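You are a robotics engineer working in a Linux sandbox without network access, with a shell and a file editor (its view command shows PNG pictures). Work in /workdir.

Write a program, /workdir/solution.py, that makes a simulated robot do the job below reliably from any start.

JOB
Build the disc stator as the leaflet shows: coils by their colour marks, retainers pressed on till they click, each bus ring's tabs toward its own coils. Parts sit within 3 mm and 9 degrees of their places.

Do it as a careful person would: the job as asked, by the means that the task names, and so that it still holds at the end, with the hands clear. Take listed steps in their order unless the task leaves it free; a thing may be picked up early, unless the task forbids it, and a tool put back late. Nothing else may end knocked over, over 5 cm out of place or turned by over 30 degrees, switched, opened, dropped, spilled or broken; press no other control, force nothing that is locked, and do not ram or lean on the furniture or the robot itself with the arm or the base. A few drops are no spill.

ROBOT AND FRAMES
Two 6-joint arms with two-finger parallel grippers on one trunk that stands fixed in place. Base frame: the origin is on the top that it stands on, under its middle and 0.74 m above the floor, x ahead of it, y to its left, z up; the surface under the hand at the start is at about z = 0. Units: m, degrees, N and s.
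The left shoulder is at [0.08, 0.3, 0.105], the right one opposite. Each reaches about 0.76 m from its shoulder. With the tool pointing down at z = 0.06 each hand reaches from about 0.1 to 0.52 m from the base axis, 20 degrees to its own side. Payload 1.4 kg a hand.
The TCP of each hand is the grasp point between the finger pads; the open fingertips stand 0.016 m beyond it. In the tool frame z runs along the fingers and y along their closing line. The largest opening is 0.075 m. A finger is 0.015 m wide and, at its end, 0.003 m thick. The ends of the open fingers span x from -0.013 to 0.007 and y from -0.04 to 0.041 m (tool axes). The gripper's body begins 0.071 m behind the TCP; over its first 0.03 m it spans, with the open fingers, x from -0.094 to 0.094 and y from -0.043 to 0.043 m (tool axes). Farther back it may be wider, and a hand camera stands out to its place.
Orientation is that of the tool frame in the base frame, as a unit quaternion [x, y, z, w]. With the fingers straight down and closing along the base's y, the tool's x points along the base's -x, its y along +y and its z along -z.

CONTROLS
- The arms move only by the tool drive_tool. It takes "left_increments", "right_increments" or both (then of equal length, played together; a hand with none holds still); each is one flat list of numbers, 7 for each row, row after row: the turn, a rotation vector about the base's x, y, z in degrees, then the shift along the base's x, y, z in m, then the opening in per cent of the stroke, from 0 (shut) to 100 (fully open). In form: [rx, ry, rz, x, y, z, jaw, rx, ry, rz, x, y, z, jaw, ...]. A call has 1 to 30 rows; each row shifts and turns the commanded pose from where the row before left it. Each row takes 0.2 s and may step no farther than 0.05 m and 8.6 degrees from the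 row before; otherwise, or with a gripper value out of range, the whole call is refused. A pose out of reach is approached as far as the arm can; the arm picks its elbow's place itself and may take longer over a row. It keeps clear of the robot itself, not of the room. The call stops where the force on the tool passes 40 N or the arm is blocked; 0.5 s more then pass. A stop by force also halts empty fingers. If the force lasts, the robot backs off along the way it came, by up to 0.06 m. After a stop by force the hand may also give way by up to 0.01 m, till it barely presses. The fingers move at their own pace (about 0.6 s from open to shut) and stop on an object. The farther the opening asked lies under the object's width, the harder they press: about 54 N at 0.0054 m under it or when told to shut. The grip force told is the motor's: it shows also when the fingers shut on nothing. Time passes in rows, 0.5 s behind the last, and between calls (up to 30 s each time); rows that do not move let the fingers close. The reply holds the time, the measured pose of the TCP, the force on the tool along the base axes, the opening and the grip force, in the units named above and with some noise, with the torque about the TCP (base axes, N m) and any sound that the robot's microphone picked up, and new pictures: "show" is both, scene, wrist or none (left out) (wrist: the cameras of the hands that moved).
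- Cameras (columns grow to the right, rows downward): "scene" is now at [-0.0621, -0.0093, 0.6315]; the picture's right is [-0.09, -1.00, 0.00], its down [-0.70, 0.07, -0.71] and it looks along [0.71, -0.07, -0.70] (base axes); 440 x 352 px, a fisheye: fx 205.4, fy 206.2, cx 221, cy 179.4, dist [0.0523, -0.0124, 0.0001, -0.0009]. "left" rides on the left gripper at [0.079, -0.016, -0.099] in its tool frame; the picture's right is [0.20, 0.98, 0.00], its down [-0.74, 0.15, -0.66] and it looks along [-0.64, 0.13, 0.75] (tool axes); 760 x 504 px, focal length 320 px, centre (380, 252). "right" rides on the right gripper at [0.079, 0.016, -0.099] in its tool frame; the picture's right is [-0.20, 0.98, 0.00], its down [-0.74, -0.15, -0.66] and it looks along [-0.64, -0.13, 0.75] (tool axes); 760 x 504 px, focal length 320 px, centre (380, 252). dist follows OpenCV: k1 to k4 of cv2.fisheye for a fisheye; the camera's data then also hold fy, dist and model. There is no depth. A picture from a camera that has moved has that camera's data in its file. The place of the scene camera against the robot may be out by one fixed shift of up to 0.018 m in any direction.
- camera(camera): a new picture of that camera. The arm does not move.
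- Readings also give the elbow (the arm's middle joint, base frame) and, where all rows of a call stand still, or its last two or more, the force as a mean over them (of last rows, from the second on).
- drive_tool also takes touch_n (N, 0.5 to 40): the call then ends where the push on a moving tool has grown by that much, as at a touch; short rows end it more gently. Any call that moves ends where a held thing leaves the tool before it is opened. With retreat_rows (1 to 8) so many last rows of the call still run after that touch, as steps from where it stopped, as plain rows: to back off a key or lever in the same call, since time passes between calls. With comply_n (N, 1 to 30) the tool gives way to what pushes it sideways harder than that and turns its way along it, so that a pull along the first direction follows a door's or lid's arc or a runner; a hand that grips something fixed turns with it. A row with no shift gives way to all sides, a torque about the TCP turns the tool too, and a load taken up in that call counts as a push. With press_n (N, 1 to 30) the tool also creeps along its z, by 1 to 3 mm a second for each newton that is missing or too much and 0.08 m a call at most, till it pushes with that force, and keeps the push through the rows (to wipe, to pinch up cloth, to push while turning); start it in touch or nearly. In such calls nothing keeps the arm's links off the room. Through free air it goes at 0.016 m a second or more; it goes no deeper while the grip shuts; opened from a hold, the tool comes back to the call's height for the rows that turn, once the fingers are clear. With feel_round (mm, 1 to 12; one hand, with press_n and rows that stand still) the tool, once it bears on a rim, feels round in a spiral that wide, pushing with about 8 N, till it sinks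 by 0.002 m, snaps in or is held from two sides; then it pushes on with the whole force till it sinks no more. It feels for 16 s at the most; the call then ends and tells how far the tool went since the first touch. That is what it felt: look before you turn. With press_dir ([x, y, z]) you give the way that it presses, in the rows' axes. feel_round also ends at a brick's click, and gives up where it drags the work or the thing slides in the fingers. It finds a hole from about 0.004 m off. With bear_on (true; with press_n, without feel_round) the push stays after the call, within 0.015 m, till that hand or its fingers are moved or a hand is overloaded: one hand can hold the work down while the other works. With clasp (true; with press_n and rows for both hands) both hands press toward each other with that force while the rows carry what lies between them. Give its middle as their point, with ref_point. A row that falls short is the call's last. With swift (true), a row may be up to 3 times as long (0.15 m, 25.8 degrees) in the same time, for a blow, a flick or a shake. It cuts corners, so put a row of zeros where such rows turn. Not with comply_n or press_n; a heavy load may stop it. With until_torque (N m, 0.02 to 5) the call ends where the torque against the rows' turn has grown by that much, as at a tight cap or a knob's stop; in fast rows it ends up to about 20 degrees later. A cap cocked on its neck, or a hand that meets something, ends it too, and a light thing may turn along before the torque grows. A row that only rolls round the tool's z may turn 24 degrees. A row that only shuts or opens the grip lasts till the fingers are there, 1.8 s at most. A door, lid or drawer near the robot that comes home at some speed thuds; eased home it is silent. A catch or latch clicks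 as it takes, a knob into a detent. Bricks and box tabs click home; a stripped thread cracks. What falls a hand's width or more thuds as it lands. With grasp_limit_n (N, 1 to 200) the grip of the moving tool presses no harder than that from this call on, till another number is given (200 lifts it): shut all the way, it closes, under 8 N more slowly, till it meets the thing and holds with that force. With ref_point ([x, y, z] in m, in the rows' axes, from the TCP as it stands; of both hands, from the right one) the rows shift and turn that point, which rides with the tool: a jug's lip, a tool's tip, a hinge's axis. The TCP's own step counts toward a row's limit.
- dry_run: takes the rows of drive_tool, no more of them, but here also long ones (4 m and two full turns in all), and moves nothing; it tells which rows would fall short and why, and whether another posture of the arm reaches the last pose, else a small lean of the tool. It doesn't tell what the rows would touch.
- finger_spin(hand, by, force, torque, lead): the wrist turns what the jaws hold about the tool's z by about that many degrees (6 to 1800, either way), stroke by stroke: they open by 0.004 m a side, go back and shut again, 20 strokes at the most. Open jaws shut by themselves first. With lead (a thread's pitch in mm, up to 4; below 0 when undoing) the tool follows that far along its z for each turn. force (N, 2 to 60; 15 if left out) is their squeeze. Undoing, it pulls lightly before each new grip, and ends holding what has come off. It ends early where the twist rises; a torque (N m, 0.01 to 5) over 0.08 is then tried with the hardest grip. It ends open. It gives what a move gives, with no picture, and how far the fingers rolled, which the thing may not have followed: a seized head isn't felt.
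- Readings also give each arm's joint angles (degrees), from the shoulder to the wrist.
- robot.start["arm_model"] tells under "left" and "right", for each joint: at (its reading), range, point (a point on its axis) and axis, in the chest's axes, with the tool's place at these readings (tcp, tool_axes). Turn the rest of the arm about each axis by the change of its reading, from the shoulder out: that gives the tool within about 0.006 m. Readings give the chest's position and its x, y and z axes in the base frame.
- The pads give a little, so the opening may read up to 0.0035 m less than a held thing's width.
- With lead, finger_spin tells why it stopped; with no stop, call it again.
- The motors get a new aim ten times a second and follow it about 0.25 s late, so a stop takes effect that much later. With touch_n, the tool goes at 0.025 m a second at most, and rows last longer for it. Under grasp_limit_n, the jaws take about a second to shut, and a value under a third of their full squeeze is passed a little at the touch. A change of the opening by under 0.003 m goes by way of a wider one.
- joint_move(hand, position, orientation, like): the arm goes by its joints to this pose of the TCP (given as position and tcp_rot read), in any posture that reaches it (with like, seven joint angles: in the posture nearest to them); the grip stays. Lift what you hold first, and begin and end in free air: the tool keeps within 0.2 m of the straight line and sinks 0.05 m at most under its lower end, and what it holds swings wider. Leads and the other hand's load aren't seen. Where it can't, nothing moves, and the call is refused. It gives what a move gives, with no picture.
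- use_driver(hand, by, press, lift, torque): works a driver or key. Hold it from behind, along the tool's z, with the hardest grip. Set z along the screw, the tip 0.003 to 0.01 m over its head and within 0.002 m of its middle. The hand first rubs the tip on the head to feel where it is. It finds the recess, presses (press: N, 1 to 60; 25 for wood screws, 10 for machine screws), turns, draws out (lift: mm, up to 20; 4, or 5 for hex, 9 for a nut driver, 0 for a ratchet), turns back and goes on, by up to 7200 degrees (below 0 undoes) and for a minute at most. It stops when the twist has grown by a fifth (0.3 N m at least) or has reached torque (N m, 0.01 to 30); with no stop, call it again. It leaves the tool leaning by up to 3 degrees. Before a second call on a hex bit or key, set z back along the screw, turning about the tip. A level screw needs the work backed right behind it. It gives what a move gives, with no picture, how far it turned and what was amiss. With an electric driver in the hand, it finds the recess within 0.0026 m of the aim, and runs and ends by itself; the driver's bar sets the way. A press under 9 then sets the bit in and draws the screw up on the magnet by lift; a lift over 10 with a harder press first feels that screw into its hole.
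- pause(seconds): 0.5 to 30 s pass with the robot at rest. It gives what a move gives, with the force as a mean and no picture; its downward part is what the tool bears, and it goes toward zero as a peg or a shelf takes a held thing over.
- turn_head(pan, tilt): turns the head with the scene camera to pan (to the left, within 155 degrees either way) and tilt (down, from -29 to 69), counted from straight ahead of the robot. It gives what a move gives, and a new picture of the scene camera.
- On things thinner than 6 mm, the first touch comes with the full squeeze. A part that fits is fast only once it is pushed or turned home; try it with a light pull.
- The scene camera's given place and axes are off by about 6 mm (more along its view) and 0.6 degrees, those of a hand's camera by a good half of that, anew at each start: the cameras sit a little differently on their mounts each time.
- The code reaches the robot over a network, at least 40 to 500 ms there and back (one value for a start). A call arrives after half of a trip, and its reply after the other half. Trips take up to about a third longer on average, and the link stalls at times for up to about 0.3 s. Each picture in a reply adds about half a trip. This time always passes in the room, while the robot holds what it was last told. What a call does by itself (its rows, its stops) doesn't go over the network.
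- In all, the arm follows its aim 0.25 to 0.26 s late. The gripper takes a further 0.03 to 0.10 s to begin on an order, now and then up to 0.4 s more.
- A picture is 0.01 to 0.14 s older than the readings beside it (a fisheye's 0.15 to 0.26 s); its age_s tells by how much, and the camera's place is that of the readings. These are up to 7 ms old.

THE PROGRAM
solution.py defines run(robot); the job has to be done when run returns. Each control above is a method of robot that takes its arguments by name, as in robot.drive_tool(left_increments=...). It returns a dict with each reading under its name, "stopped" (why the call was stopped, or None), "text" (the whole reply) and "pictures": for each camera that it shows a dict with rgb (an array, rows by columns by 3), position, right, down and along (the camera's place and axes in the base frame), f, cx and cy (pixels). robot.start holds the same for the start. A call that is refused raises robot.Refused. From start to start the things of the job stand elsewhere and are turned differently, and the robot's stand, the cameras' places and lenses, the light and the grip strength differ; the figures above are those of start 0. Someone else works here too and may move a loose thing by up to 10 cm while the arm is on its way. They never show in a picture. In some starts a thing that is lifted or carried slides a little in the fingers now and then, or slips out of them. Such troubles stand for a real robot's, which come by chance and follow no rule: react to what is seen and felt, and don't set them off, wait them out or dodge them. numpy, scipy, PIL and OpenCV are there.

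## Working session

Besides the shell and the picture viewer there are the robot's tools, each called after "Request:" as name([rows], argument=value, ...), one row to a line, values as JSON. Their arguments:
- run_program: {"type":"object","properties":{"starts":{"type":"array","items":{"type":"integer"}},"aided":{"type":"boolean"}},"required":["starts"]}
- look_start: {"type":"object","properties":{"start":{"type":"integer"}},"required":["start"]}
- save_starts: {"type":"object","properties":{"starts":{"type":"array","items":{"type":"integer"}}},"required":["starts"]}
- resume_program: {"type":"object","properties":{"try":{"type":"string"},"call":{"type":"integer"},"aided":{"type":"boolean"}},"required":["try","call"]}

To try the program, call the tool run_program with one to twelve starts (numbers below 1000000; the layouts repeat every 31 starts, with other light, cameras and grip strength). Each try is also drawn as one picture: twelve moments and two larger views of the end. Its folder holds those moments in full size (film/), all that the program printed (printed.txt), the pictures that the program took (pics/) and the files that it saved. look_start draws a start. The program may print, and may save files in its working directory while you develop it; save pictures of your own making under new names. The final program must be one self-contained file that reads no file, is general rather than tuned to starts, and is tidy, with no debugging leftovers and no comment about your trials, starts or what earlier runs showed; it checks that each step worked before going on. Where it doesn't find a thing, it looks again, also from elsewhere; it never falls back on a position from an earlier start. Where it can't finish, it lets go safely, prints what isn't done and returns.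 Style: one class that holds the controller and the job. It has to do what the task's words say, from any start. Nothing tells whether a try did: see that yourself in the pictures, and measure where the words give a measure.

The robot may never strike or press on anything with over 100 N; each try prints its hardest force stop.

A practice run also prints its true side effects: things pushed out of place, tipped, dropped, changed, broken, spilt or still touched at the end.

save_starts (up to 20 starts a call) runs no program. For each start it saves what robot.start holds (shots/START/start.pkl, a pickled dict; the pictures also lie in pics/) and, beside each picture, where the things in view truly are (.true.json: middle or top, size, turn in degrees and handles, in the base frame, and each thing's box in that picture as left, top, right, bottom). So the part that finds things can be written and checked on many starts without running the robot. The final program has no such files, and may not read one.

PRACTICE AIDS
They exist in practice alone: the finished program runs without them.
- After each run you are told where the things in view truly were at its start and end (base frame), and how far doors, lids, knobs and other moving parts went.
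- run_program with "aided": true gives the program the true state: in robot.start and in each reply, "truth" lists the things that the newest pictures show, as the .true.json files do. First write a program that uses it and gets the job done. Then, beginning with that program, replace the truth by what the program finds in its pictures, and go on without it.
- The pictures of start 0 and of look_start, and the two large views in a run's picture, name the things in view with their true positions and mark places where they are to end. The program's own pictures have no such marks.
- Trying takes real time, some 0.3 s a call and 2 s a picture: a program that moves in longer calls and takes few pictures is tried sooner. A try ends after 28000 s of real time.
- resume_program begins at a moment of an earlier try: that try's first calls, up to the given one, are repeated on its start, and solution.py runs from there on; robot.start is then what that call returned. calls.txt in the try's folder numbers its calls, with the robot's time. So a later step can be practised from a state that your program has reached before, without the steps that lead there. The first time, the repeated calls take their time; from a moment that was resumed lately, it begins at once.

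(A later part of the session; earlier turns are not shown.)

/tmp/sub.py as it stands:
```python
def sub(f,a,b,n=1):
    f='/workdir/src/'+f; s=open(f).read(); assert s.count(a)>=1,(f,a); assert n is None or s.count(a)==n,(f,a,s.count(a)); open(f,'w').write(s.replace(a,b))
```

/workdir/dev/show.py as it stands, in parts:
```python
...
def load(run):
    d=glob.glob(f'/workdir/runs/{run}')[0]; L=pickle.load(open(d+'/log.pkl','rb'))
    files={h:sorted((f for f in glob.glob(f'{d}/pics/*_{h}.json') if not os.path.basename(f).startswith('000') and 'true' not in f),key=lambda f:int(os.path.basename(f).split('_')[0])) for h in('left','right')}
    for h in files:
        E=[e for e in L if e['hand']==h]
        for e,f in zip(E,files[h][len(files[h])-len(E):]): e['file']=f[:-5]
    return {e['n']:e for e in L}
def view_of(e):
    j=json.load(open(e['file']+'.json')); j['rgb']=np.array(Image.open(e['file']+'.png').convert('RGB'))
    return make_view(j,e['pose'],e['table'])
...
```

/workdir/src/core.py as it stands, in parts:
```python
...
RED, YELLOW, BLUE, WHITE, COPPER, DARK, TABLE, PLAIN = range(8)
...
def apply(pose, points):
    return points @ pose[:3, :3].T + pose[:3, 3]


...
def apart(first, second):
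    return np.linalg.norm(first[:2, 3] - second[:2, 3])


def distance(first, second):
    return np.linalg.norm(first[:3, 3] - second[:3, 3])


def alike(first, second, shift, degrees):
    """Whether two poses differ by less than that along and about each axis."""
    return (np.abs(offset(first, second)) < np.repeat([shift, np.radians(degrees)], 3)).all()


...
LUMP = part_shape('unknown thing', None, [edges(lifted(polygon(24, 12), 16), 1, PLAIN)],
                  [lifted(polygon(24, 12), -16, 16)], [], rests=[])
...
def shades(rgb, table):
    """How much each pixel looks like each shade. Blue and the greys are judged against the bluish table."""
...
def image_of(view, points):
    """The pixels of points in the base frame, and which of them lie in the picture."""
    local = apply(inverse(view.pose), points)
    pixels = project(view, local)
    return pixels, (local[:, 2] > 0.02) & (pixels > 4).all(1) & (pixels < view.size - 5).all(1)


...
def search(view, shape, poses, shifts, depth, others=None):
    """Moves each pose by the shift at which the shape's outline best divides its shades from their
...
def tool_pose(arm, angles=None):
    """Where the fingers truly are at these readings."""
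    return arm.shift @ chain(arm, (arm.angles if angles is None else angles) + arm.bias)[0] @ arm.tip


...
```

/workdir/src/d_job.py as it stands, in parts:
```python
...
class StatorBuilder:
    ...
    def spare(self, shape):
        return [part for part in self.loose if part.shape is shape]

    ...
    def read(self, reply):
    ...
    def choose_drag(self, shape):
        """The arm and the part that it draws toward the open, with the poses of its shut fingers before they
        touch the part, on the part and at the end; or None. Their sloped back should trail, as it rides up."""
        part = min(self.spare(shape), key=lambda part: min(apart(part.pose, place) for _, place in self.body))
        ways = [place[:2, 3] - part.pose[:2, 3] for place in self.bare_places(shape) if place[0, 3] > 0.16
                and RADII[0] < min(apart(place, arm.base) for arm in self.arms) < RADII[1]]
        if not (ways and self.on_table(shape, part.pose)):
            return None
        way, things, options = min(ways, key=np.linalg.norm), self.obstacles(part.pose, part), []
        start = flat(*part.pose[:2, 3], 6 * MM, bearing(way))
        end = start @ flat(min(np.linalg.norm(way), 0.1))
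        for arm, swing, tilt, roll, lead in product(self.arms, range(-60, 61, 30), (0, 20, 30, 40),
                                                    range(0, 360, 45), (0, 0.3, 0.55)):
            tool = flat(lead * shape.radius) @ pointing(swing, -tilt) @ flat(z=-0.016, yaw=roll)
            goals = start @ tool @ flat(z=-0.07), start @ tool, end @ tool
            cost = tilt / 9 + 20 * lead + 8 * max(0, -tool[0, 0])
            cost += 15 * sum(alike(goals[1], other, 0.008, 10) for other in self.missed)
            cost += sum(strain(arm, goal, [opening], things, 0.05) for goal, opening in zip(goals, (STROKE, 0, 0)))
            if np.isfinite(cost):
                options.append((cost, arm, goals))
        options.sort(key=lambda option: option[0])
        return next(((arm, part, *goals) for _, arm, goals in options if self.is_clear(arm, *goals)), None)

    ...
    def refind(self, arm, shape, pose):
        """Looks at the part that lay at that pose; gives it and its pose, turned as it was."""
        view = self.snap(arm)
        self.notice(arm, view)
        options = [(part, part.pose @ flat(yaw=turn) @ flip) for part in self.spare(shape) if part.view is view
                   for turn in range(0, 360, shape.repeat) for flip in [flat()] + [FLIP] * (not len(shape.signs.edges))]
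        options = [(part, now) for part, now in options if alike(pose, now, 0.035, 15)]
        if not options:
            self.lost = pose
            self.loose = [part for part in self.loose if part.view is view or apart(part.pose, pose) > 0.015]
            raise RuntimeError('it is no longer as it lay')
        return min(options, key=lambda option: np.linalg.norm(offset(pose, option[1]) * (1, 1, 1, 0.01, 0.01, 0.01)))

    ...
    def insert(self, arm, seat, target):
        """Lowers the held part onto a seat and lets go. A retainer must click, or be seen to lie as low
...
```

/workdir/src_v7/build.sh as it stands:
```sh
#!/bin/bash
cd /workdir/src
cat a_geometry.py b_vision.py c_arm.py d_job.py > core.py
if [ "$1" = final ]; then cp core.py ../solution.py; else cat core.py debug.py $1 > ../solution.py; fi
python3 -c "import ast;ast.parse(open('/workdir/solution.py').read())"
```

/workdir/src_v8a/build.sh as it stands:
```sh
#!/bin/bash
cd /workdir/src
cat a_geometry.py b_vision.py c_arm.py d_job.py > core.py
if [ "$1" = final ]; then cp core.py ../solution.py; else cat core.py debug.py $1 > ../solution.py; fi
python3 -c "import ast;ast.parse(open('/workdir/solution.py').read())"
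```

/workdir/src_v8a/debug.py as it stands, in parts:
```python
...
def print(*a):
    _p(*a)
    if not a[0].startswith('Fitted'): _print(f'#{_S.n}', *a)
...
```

View /workdir/view/a.png

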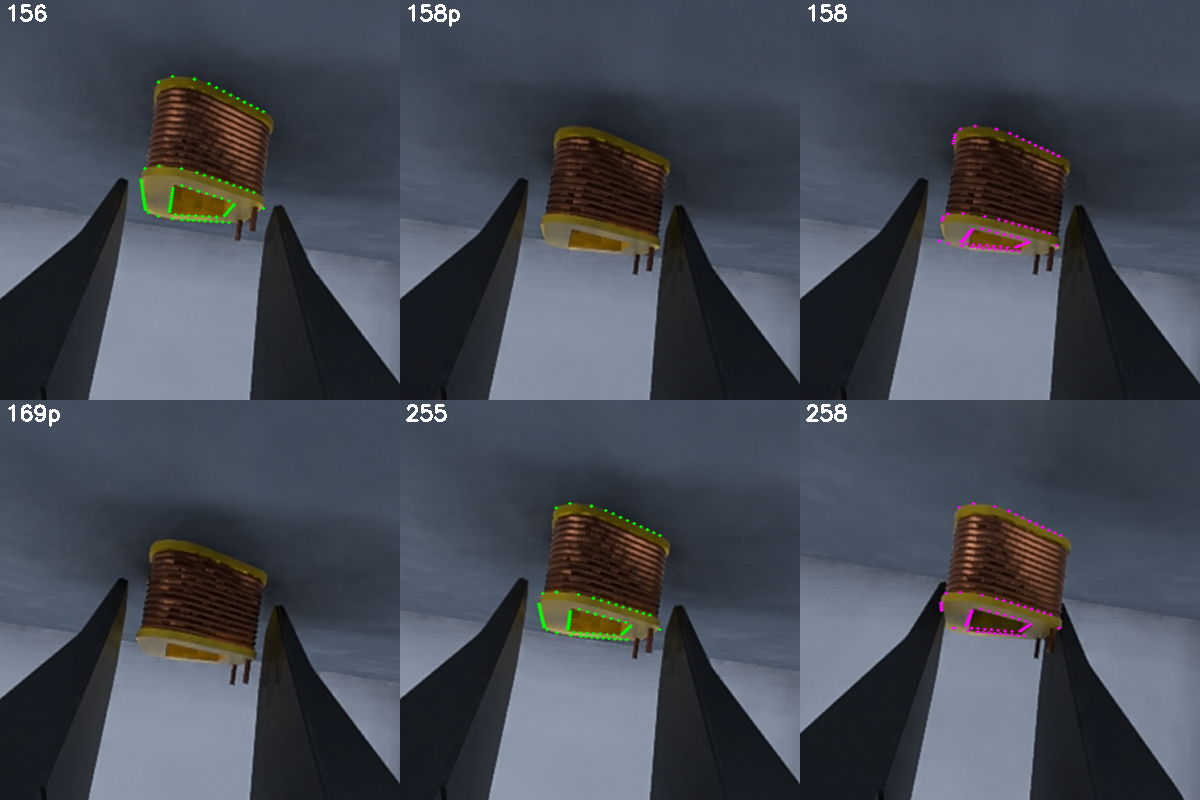

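```bash
cd /workdir; ls -t dev | head -20; cat dev/$(ls -t dev | grep -E "shade|blue|col" | head -1) | head -60; sed -n 172p runs/042_start137/dbg.txt; sed -n 108,165p src/b_vision.py
```

```text
t_plan.py
t_table.py
t_self4.py
t_self3.py
t_self2.py
t_self.py
t_red2.py
t_red.py
t_blue5.py
t_blue4.py
t_blue3.py
t_blue2.py
t_blue.py
t_held.py
t_slide.py
sumrun.py
t_guard.py
final_v7.py
t_route.py
t_body2.py
import sys; A=sys.argv[1:]; sys.argv=['x']
exec(open('/workdir/dev/show.py').read().split("if __name__")[0])
for d in sorted(glob.glob('/workdir/runs/03[2-3]_start*')):
    L=load(os.path.basename(d)); e=[e for e in L.values() if e['loose']][0]
    fs=sorted((f for f in glob.glob(d+'/pics/*_scene.json') if 'true' not in f),key=lambda f:int(os.path.basename(f).split('_')[0]))
    j=json.load(open(fs[2])); j['rgb']=np.array(Image.open(fs[2][:-5]+'.png').convert('RGB'))
    v=make_view(j,given_pose(j)); cool=np.log((v.rgb[...,2]+2)/(v.rgb[...,0]+2)*float(v.table[0]/v.table[2])); old=v.shades[BLUE]; new=ramp(cool,0.2,0.6)
    r=[]
    for sh in (old,new):
        v.shades[BLUE]=sh
        P=[ground(v,px,0.012) for px in blobs(v,BLUE,[(YOKE,e['yoke']),(LEAFLET,e['leaflet'])])]
        P=[p for p in P if np.linalg.norm(p[:2]-e['yoke'][:2,3])>0.098]
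        f=search(v,YOKE,[flat(0.33,0.05,yaw=y) for y in range(0,180,10)],grid(0.008,0.22,0.4,0),0.007)[0]
        r.append((len(P),round(f[0],2),round(apart(f[1],e['yoke'])*1e3)))
    print(os.path.basename(d),r)
  #244 {'press_n': 3, 'press_dir': [0, 0, -1]} F [2.3, 1.9, 0.5] z 0.0737 w 0.0 stops so far: 1, the hardest at 40 N | stopped in row 1 (left hand): the force on the tool passed its limit at 40 N (the readings are from after the stop); the commanded pose is now the measured one


def directions(view, rows):
    """The pixels of edge samples in the camera's frame, with the directions along and out of their outline."""
    pixels = project(view, rows[:, :3])
    along, out = (project(view, rows[:, :3] + 1e-4 * way) - pixels for way in (rows[:, 3:6], rows[:, 6:9]))
    along /= np.linalg.norm(along, axis=1, keepdims=True) + 1e-12
    normals = along[:, ::-1] * (1, -1)
    return pixels, along, normals * np.where((normals * out).sum(1, keepdims=True) < 0, -1, 1)


def find_edges(view, rows, reach):
    """Seeks each edge sample (in the camera's frame) across its outline, up to so many pixels away.
    Gives the pixels, the outline's normals and which samples were found."""
    pixels, along, normals = directions(view, rows)
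    steps = np.arange(-reach - 2.5, reach + 2.6, 0.5)
    lines = pixels[:, None] + steps[:, None] * normals[:, None]
    rgb = sum(sample(view.rgb, lines + side * along[:, None]) for side in (-0.8, 0, 0.8)) / 3
    like = np.zeros(lines.shape[:2])
    for shade in np.unique(rows[:, 15]).astype(int):
        like[rows[:, 15] == shade] = sample(view.shades[shade], lines[rows[:, 15] == shade])
    slope = np.linalg.norm(rgb[:, 2:] - rgb[:, :-2], axis=2)
    before, here, after = slope[:, 2:-4], slope[:, 3:-3], slope[:, 4:-2]
    belongs = like[:, :-8] - rows[:, 16:] * like[:, 8:]
    peak = (here >= before) & (here > after) & (belongs > 0.3) & (here > 4)
    score = peak * np.sqrt(here) * belongs * np.exp(-0.5 * (steps[4:-4] / reach) ** 2)
    best = np.arange(len(rows)), score.argmax(1)
    bend = np.minimum(before[best] - 2 * here[best] + after[best], -1e-6)
    shift = steps[4:-4][best[1]] + 0.25 * (before[best] - after[best]) / bend
    return pixels + shift[:, None] * normals, normals, score[best] > 0


def fit(view, shape, pose, others, spread, reaches=(8, 5, 3, 2, 2)):
    """Fits a shape's edges to the picture, from a pose that may be off by the spread (mm and degrees,
    in the base's axes). Gives the pose, its information matrix and how many of the visible samples agree."""
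    first, back, axes = pose, inverse(view.pose), np.kron(np.eye(2), pose[:3, :3])
    prior = axes.T @ np.diag(np.r_[np.multiply(spread[:3], MM), np.radians(spread[3:])] ** -2) @ axes
    for reach in reaches:
        rows = visible(view, shape, pose, others)
        rows = rows[(rows[:, 16] > 0) | (reach <= 3)]
        if len(rows) < 8:
            return Record(pose=first, information=np.zeros((6, 6)), count=0, share=0)
        pixels, normals, found = find_edges(view, moved(back @ pose, rows), reach)
        points, pixels, normals = rows[found, :3], pixels[found], normals[found]
        scale = max(0.35, reach / 5)
        for _ in range(4):
            local = apply(back @ pose, points)
            errors = ((project(view, local) - pixels) * normals).sum(1)
            slopes = np.c_[normals, -(normals * local[:, :2]).sum(1) / local[:, 2]] * view.focal[0] / local[:, 2:]
            slopes = slopes @ (back @ pose)[:3, :3]
            jacobian = np.c_[slopes, np.cross(points, slopes)]
            weighted = jacobian.T / (1 + (errors / scale) ** 2) / (3 * scale) ** 2
            information = weighted @ jacobian
            pose = pose @ nudge(-np.linalg.solve(information + prior, weighted @ errors + prior @ offset(first, pose)))
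    count = int((np.abs(errors) < reach / 2).sum())
    return Record(pose=pose, information=information, count=count, share=count / len(rows))
```

```bash
cd /workdir; cat > /tmp/c.py <<'E'
import sys; sys.argv=['x']; sys.path.insert(0,'/workdir/dev')
from show import *
L=load('042_start137')
for n in (156,158,169,258):
    e=L[n]; v=view_of(e); c=image_of(v,apply(e['tool'],np.array([[0,0,0.02]])))[0][0]
    print(n,v.table)
    pts={156:[(155,190),(200,178),(200,200),(245,205),(120,150),(200,260)],158:[(155,232),(200,228),(200,240),(245,245),(120,150),(200,290)],169:[(150,645-400),(200,645-400),(200,653-400),(240,655-400)],258:[(155,620-400),(200,606-400),(200,622-400),(245,625-400)]}[n]
    for p in pts:
        u=((np.array(p)-200)*300/400+c).round().astype(int); r,g,b=v.rgb[u[1],u[0]]+2
        print('  ',p,(r,g,b),'sat %.2f hue %.2f warmth %.2f'%(1-b/min(r,g*1.2),(g-b)/max(r-b,1),np.log(r/b*v.table[2]/v.table[0])),'Y %.2f'%v.shades[YELLOW][u[1],u[0]])
E
python3 /tmp/c.py; python3 dev/show.py 042_start137 0 241 247
```

```text
156 [ 79.25  89.64 105.24]
   (155, 190) (np.float32(124.0), np.float32(111.0), np.float32(71.0)) sat 0.43 hue 0.75 warmth 0.84 Y 0.51
   (200, 178) (np.float32(101.0), np.float32(88.0), np.float32(22.0)) sat 0.78 hue 0.84 warmth 1.81 Y 1.00
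   (200, 200) (np.float32(97.0), np.float32(68.0), np.float32(2.0)) sat 0.98 hue 0.69 warmth 4.17 Y 1.00
   (245, 205) (np.float32(130.0), np.float32(115.0), np.float32(67.0)) sat 0.48 hue 0.76 warmth 0.95 Y 0.67
   (120, 150) (np.float32(64.0), np.float32(72.0), np.float32(85.0)) sat -0.33 hue -13.00 warmth -0.00 Y 0.00
   (200, 260) (np.float32(114.0), np.float32(125.0), np.float32(142.0)) sat -0.25 hue -17.00 warmth 0.06 Y 0.00
158 [ 79.25  89.64 105.24]
   (155, 232) (np.float32(111.0), np.float32(104.0), np.float32(86.0)) sat 0.23 hue 0.72 warmth 0.54 Y 0.00
   (200, 228) (np.float32(89.0), np.float32(78.0), np.float32(27.0)) sat 0.70 hue 0.82 warmth 1.48 Y 1.00
   (200, 240) (np.float32(97.0), np.float32(66.0), np.float32(2.0)) sat 0.97 hue 0.67 warmth 4.17 Y 1.00
   (245, 245) (np.float32(110.0), np.float32(100.0), np.float32(74.0)) sat 0.33 hue 0.72 warmth 0.68 Y 0.22
   (120, 150) (np.float32(54.0), np.float32(60.0), np.float32(71.0)) sat -0.31 hue -11.00 warmth 0.01 Y 0.00
   (200, 290) (np.float32(129.0), np.float32(139.0), np.float32(157.0)) sat -0.22 hue -18.00 warmth 0.09 Y 0.00
169 [ 79.25  89.64 105.24]
   (150, 245) (np.float32(118.0), np.float32(114.0), np.float32(100.0)) sat 0.15 hue 0.78 warmth 0.45 Y 0.00
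   (200, 245) (np.float32(113.0), np.float32(104.0), np.float32(75.0)) sat 0.34 hue 0.76 warmth 0.69 Y 0.25
   (200, 253) (np.float32(112.0), np.float32(76.0), np.float32(5.0)) sat 0.95 hue 0.66 warmth 3.39 Y 1.00
   (240, 255) (np.float32(118.0), np.float32(111.0), np.float32(85.0)) sat 0.28 hue 0.79 warmth 0.61 Y 0.08
258 [ 79.25  89.64 105.24]
   (155, 220) (np.float32(94.0), np.float32(88.0), np.float32(69.0)) sat 0.27 hue 0.76 warmth 0.59 Y 0.05
   (200, 206) (np.float32(100.0), np.float32(88.0), np.float32(30.0)) sat 0.70 hue 0.83 warmth 1.49 Y 1.00
   (200, 222) (np.float32(51.0), np.float32(41.0), np.float32(3.0)) sat 0.94 hue 0.79 warmth 3.12 Y 1.00
   (245, 225) (np.float32(90.0), np.float32(77.0), np.float32(35.0)) sat 0.61 hue 0.76 warmth 1.23 Y 1.00
241 [('yellow coil', 0.98, 115)]
247 [('yellow coil', 0.99, 116)]
```

View /workdir/view/a.png

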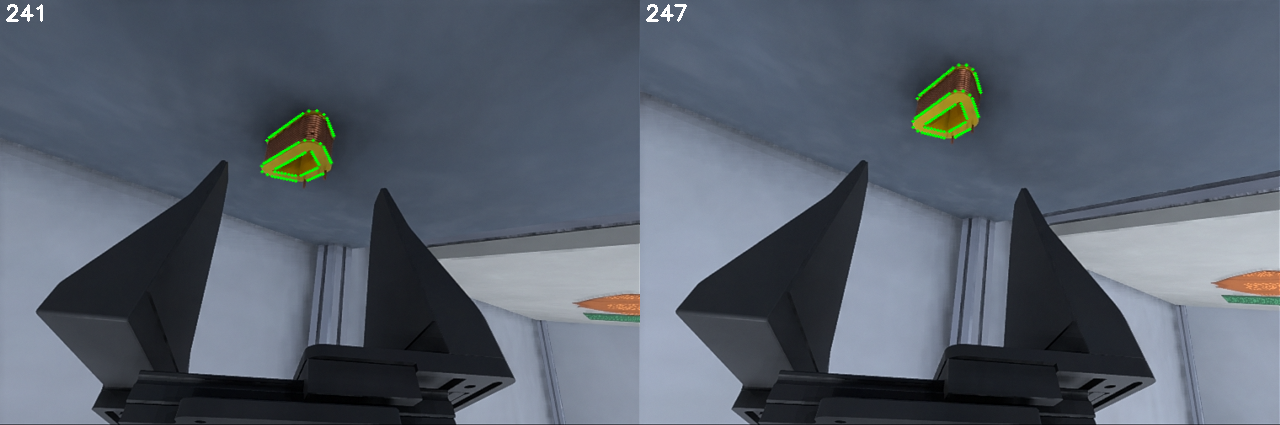

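```bash
cd /workdir; python3 - <<'E'
import re,glob,numpy as np
for f in sorted(glob.glob('runs/0(39|4[0-2])_start*/dbg.txt'.replace('(39|4[0-2])','[34][0-9]'))):
    if int(f[5:8])<37: continue
    for l in open(f):
        if ' DRAG ' in l and '(' in l:
            m=re.search(r"DRAG (.*?) \('\[\s*([-\d.]+)\s+([-\d.]+).*?'(left|right)'",l)
            if m:
                x,y=float(m[2]),float(m[3]); b=(80,300 if m[4]=='left' else -300)
                print(f[5:16],m[1],m[4],round(np.hypot(x-b[0],y-b[1])),end=' | ')
E
echo; sed -n 1,14p src/c_arm.py; sed -n 76,86p src/c_arm.py;  sed -n 178,196p src/c_arm.py
```

```text
039_start0/ yellow coil left 84 | 039_start0/ yellow coil left 93 | 039_start0/ yellow coil left 92 | 039_start0/ yellow coil left 90 | 039_start0/ yellow coil left 88 | 039_start0/ yellow coil left 111 | 039_start2/ red coil left 75 | 039_start2/ red coil left 92 | 039_start4/ yellow coil left 84 | 039_start5/ retainer right 95 | 039_start7/ red coil left 101 | 039_start7/ red coil left 106 | 039_start7/ red coil left 101 | 039_start7/ red coil left 101 | 039_start7/ red coil left 134 | 039_start7/ red coil left 550 | 039_start8/ yellow coil left 97 | 040_start10 red coil right 522 | 040_start2/ blue coil left 88 | 040_start5/ red coil left 97 | 040_start7/ red coil left 101 | 040_start7/ blue coil right 504 | 040_start7/ blue coil right 501 | 040_start7/ blue coil left 104 | 040_start7/ blue coil right 502 | 040_start7/ blue coil right 503 | 040_start7/ blue coil left 100 | 040_start7/ blue coil right 506 | 040_start9/ blue coil left 88 | 040_start9/ retainer right 92 | 041_start13 red coil right 537 | 041_start13 retainer left 111 | 041_start15 red coil left 104 | 041_start16 blue coil left 89 | 041_start2/ red coil left 73 | 041_start2/ red coil left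 75 | 041_start2/ red coil left 78 | 041_start2/ retainer left 500 | 041_start6/ blue coil left 91 | 041_start6/ blue coil left 47 | 041_start7/ yellow coil right 514 | 041_start7/ blue coil left 96 | 041_start7/ blue coil left 98 | 041_start7/ red bus ring right 77 | 041_start7/ blue bus ring left 480 | 042_start13 yellow coil left 590 | 042_start13 yellow coil left 589 | 

# ---------------------------------------------------------------- arms

JOINTS = [0, 1, 3, 4, 5, 6]
STROKE = 0.075
ROWS = 30                               # how many rows one call takes
CRUISE, RADII = 0.11, (0.2, 0.38)       # the height and the distances from its base at which a hand travels
HOVER = 0.04                            # how far over its grip a hand looks at a part
CARRY = 0.07                            # a part's height over the place where it is to be set down
PLAY = 0.012                            # how much wider than a part the fingers come down on it
PITCHES = (0, 12, -15, 24, -30, 34, -38, 43, -43)
TURN_COST = 40                          # what each turn weighs that a part needs to get upright




def leeway(arm, angles):
    """How many degrees the joint that is nearest to a limit has left."""
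    return np.degrees(np.minimum(angles - arm.limits[:, 0], arm.limits[:, 1] - angles).min())


def ease(arm, angles):
    """Below zero near a joint's limit, or with the elbow so straight that the sagging arm cannot be held."""
    return min(0, leeway(arm, angles), np.degrees(angles[2]) - 34)



def strain(arm, pose, openings, things, room, lenient=False):
    """How awkward a pose is for an arm: 0 with that much room all round, infinite if it can't be taken."""
    least = -1.5 * MM if lenient else MM
    angles = solve(arm, pose, None, lenient) if headroom(pose, openings[-1]) > least else None
    if angles is None:
        return np.inf
    points = apply(pose, np.vstack([HAND_POINTS] + [finger_points(opening) for opening in openings]))
    gap = min(clearance(points, things), points[:len(HAND_POINTS), 2].min())
    shortfalls = 1 - np.array([leeway(arm, angles) / 10, np.degrees(angles[2]) / 40, gap / room])
    return np.inf if gap < least else np.maximum(shortfalls, 0) @ (2, 8, 8)


def stroke_strain(arm, pose, lift, *terms):
    """The strain of coming down onto a pose from so much higher."""
    low = strain(arm, pose, *terms)
    return low if np.isinf(low) else low + strain(arm, backed(pose, lift), *terms)
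```

```bash
cd /workdir; for r in 039_start7 040_start10 040_start7 041_start2 041_start7; do echo == $r; grep -E -A7 " DRAG " runs/$r/dbg.txt | grep -E "DRAG|touch_n|press_n|notice|refind" | cut -c1-190 | awk '/DRAG/{p=($0 ~ /right/ && $0 ~ /coil/) || ($0 ~ /left/ && $0 !~ /coil/) || ($0 ~ /\[ *[4-9][0-9][0-9]\./ && 0)} p' | head -36; done
```

```text
== 039_start7
== 040_start10
#228 DRAG red coil ('[114.5 221.3  16.4  43.7   0.1]', 'right', '[ 114.7  213.3   19.9 -178.7  150. ]', 'pitch 0', 'lead 0', array([166.63, 127.85])) cpu 3.3
  #230 refind [113.6 221.5  18.   44.3   1. ] tool [ 116.2  176.2   82.4 -178.6  149.9] cpu 1.1
  #232 {'touch_n': 4} F [0.1, 0.9, 1.2] z 0.0385 w 0.0003 stopped in row 25 (right hand): TOUCH
  #233 {'press_n': 3, 'press_dir': [0, 0, -1]} F [-1.0, 1.9, 4.3] z 0.034 w 0.0003 
    #236 notice cpu 1.0 +red coil[160.  134.9  15.3  51.4   0.6]
  #240 refind [158.9 134.9  14.7  51.8   0.8] tool [158.1 134.5  69.9 141.4 179.8] cpu 0.1
  #243 refind [158.2 135.1  14.4  51.5   0.8] tool [158.2 136.8  30.1 142.  179.1] cpu 0.1
== 040_start7
#355 DRAG blue coil ('[106.  203.1  11.6 -65.4   1.1]', 'right', '[109.6 199.   21.  178.  160. ]', 'pitch -14', 'lead 0', array([173.6 , 125.88])) cpu 3.8
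    #357 notice cpu 0.7 -blue coil[106.  203.1  11.6 -65.4   1.1] +unknown thing[123.1 204.8  16.    0.    0. ]
#417 DRAG blue coil ('[109.6 200.5  14.9 -66.    0.3]', 'right', '[113.7 193.6  19.9 170.1 150. ]', 'pitch -21', 'lead 0', array([165.22, 107.95])) cpu 4.0
    #419 notice cpu 0.8 -blue coil[109.6 200.5  14.9 -66.    0.3] +unknown thing[112.6 211.7  16.    0.    0. ]
#554 DRAG blue coil ('[110.2 200.8  15.6 -66.1   0.4]', 'right', '[ 121.3  182.1   18.3 -111.9  140. ]', 'pitch 27', 'lead 11', array([172.3 ,  96.12])) cpu 6.0
  #556 refind [104.8 200.1  17.5 -66.5   0.8] tool [ 144.7  143.3   72.4 -111.8  139.9] cpu 0.2
  #558 {'touch_n': 4} F [-1.0, -2.2, -0.6] z 0.0467 w 0.0 stopped in row 25 (right hand): TOUCH
  #559 {'press_n': 3, 'press_dir': [0, 0, -1]} F [-0.3, 4.5, 3.3] z 0.0223 w 0.0 
    #562 notice cpu 1.3 +unknown thing[ 71.4 250.   16.    0.    0. ] +unknown thing[118.9 258.4  16.    0.    0. ]
#613 DRAG blue coil ('[105.5 202.3  12.7 -65.4   1.5]', 'right', '[107.1 194.4  19.9 150.9 150. ]', 'pitch -21', 'lead 0', array([171.63, 122.17])) cpu 5.0
    #615 notice cpu 0.9 -blue coil[105.5 202.3  12.7 -65.4   1.5]
#744 DRAG blue coil ('[111.3 205.   17.9 -65.4   0.5]', 'right', '[116.8 189.6  21.  179.2 160. ]', 'pitch 0', 'lead 11', array([165.59, 102.27])) cpu 4.8
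  #746 refind [103.6 206.4  16.8 -65.5   0.8] tool [114.5 164.3  90.1 179.7 159.9] cpu 0.6
  #748 {'touch_n': 4} F [-0.2, -3.4, -0.3] z 0.0475 w 0.0 stopped in row 22 (right hand): TOUCH
  #749 {'press_n': 3, 'press_dir': [0, 0, -1]} F [0.8, 2.5, 3.2] z 0.0449 w 0.0 
    #752 notice cpu 0.7 +blue coil[151.  129.   14.7 -66.5   0.3]
  #757 refind [151.  125.4  15.2 -65.5   0.3] tool [151.4 129.5  68.1  23.8 179.8] cpu 0.2
  #760 refind [150.5 126.3  16.  -65.3   1.1] tool [151.5 125.3  31.9  24.6 179.4] cpu 0.2
== 041_start2
#683 DRAG retainer ('[  90.4 -199.5    6.7   -7.3    1.7]', 'left', '[  99.5 -189.2   21.  -178.5  160. ]', 'pitch -14', 'lead 8', array([ 166.01, -114.48])) cpu 5.7
  #685 refind [  87.5 -194.2   13.7   -6.7    2. ] tool [ 115.4 -170.3   89.1 -178.5  159.9] cpu 0.2
  #687 {'touch_n': 4} F [-0.7, 0.8, 0.3] z 0.0328 w 0.0 stopped in row 22 (left hand): TOUCH
  #688 {'press_n': 3, 'press_dir': [0, 0, -1]} F [-0.7, -4.4, 4.4] z 0.0189 w 0.0 
== 041_start7
#257 DRAG yellow coil ('[125.3 212.   16.8 144.8   0. ]', 'right', '[ 127.3  206.9   21.  -158.2  160. ]', 'pitch 0', 'lead 0', array([164.39, 114.04])) cpu 6.6
  #259 refind [123.3 213.   17.2 144.5   0.6] tool [ 135.7  184.2   90.2 -157.7  160.1] cpu 0.6
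  #261 {'touch_n': 4} F [-1.0, -1.9, -0.3] z 0.043 w 0.0 stopped in row 24 (right hand): TOUCH
  #262 {'press_n': 3, 'press_dir': [0, 0, -1]} F [0.4, 2.9, 3.4] z 0.0413 w 0.0 
    #265 notice cpu 1.1 +yellow coil[160.2 124.5  16.6 139.8   1.2]
  #269 refind [161.1 121.5  15.5 140.5   1.1] tool [ 157.3  123.7   67.3 -130.2  179.4] cpu 0.2
  #272 refind [160.3 121.8  15.2 140.3   1. ] tool [ 161.1  121.1   32.  -129.4  178.6] cpu 0.2
#817 DRAG blue bus ring ('[ 109.6 -178.7    9.2  124.7    0.6]', 'left', '[ 114.4 -172.3   19.9   53.2  150. ]', 'pitch 30', 'lead 0', array([ 204.79, -133.59])) cpu 5.0
  #819 refind [ 109.4 -174.9   12.8  122.4    2.1] tool [ 135.6 -143.7   80.1   53.4  150.4] cpu 0.1
  #821 {'touch_n': 4} F [-0.1, 0.1, 0.6] z 0.0311 w 0.0002 left hand out of reach, approached as far as the arm can: row 26 (row 26: the arm would meet the robot's body; short by 0.003 m and
  #822 {'press_n': 3, 'press_dir': [0, 0, -1]} F [-2.7, 1.6, 1.3] z 0.0274 w 0.0002 
    #825 notice cpu 0.4 +blue bus ring[ 196.1 -134.8   10.8  144.     1.5]
  #832 refind [ 193.2 -138.2   12.1  142.2    1.2] tool [ 195.  -133.6   58.1  144.   179.7] cpu 0.1
  #835 refind [ 192.5 -137.7   13.   142.4    1.3] tool [ 191.6 -135.8   26.4  142.1  179. ] cpu 0.1
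```

```bash
cd /workdir; cp -r src src_v8b; python3 - <<'E'
exec(open('/tmp/sub.py').read())
sub('d_job.py',"""        options = [(part, now) for part, now in options if alike(pose, now, 0.035, 15)]
        if not options:
""","""        options = [(part, now) for part, now in options if alike(pose, now, 0.035, 15)]
        if not options and distance(tool_pose(arm), pose) < 0.035:   # seen from so close, glare may hide its top
            options = [(lump, pose) for lump in self.spare(LUMP) if lump.view is view and apart(lump.pose, pose) < 0.02]
        if not options:
""")
sub('d_job.py',"""        for arm, swing, tilt, roll, lead in product(self.arms, range(-60, 61, 30), (0, 20, 30, 40),
                                                    range(0, 360, 45), (0, 0.3, 0.55)):
""","""        arms = [arm for arm in self.arms if apart(arm.base, start) < 0.56]   # a stretched arm doesn't feel a touch
        for arm, swing, tilt, roll, lead in product(arms, range(-60, 61, 30), (0, 20, 30, 40), range(0, 360, 45),
                                                    (0, 0.3, 0.55)):
""")
E
cd src; ./build.sh; awk 'length>120' core.py; grep -n "refind" -A8 debug.py | head -30; sed -n 140,146p ../runs/042_start137/calls.txt >/dev/null; sed -n 150,160p ../runs/042_start137/calls.txt; sed -n 138,150p c_arm.py; sed -n 123,137p c_arm.py
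```

```text
67:_wrap('refind', after=lambda s, r, st, arm, *a: _p(f'#{_S.n} refind', _w(r[1]), 'tool', _w(tool_pose(arm)), 'cpu %.1f' % _S.dt))
68-def _best(v, name): return '%.2f %d' % max([(l[3], l[4]) for l in v.log if l[0] == name] or [(0, 0)])
69-_wrap('track_held', lambda s, arm, v, *a: arm.held.pose, lambda s, r, st, arm, v, *a: _p(f'#{_S.n} held', _o(offset(st, arm.held.pose)), _best(v, arm.held.shape.name), 'w', arm.width, '' if r else 'NOT SEEN'))
70-def _ty(s, r, st, arm, v):
71-    m = ''
72-    if arm.held and getattr(_S, 'seat', None) is not None: m = 'ERR ' + _o(offset(s.yoke @ _S.seat, tool_pose(arm) @ arm.held.pose))
73-    if arm.held or not r or _S.dt > 0.5: _p(f'   #{_S.n} yoke', _w(s.yoke), '/'.join('%.2f %d' % l[3:] for l in v.log if l[0] == 'yoke'), m, '' if r else 'NOT SEEN', 'cpu %.1f' % _S.dt)
74-_wrap('track_yoke', after=_ty)
75-def _ins(s, arm, seat, target): _S.seat = target; _p(f'#{_S.n} insert', arm.name, 'seat', _w(target), 'held', _w(inverse(arm.held.pose)))
150 237.6 s camera
151 239.2 s dry_run
152 243.6 s drive_tool
153 243.9 s camera
154 245.7 s drive_tool
155 247.9 s drive_tool
156 248.1 s camera
157 250.3 s drive_tool
158 250.6 s camera
159 252.4 s dry_run
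160 256.8 s drive_tool
def batches(arm, postures):
    """The arguments of the calls that lead through the postures, in the robot's steps of 0.1 mm and 0.1 degrees."""
    rows, at = [], chain(arm, arm.angles)[0]
    for pose in (chain(arm, angles)[0] for angles in postures):
        turn = Rotation.from_matrix(pose[:3, :3] @ at[:3, :3].T).as_rotvec(degrees=True).round(1)
        shift = (pose[:3, 3] - at[:3, 3]).round(4)
        at = frame(spin(np.radians(turn)) @ at[:3, :3], at[:3, 3] + shift)
        rows.append([*turn, *shift, 100 * arm.opening / STROKE])
    return [{f'{arm.name}_increments': np.ravel(rows[first:first + ROWS]).tolist()}
            for first in range(0, len(rows), ROWS)]


def backed(tool, distance):
def paced(arm, path, pace):
    """One posture for each row that eases through the given ones, at most so far a row."""
    knots = [arm.angles]
    for angles in path:
        knots += list(np.linspace(knots[-1], angles, 2 + int(np.abs(angles - knots[-1]).max() / 0.05))[1:])
    poses = [chain(arm, angles)[0] for angles in knots]
    steps = np.array([offset(before, after) for before, after in zip(poses, poses[1:])])
    lengths = np.maximum(np.linalg.norm(steps[:, :3], axis=1), 0.32 * np.linalg.norm(steps[:, 3:], axis=1))
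    along = np.r_[0, np.cumsum(lengths + 1e-9)]
    speeds = np.arange(1., int(along[-1] / pace) + 4)
    stations = np.cumsum(np.minimum(np.minimum(speeds, speeds[::-1]), 3))
    stations *= along[-1] / stations[-1]
    return np.transpose([np.interp(stations, along, joint) for joint in np.transpose(knots)])
```

```bash
cd /workdir; python3 - <<'E'
exec(open('/tmp/sub.py').read())
sub('d_job.py',"# a stretched arm doesn't feel a touch","# farther out, a touch is hard to feel")
E
cd src; ./build.sh; awk 'length>120' core.py
```

```text
(no output)
```

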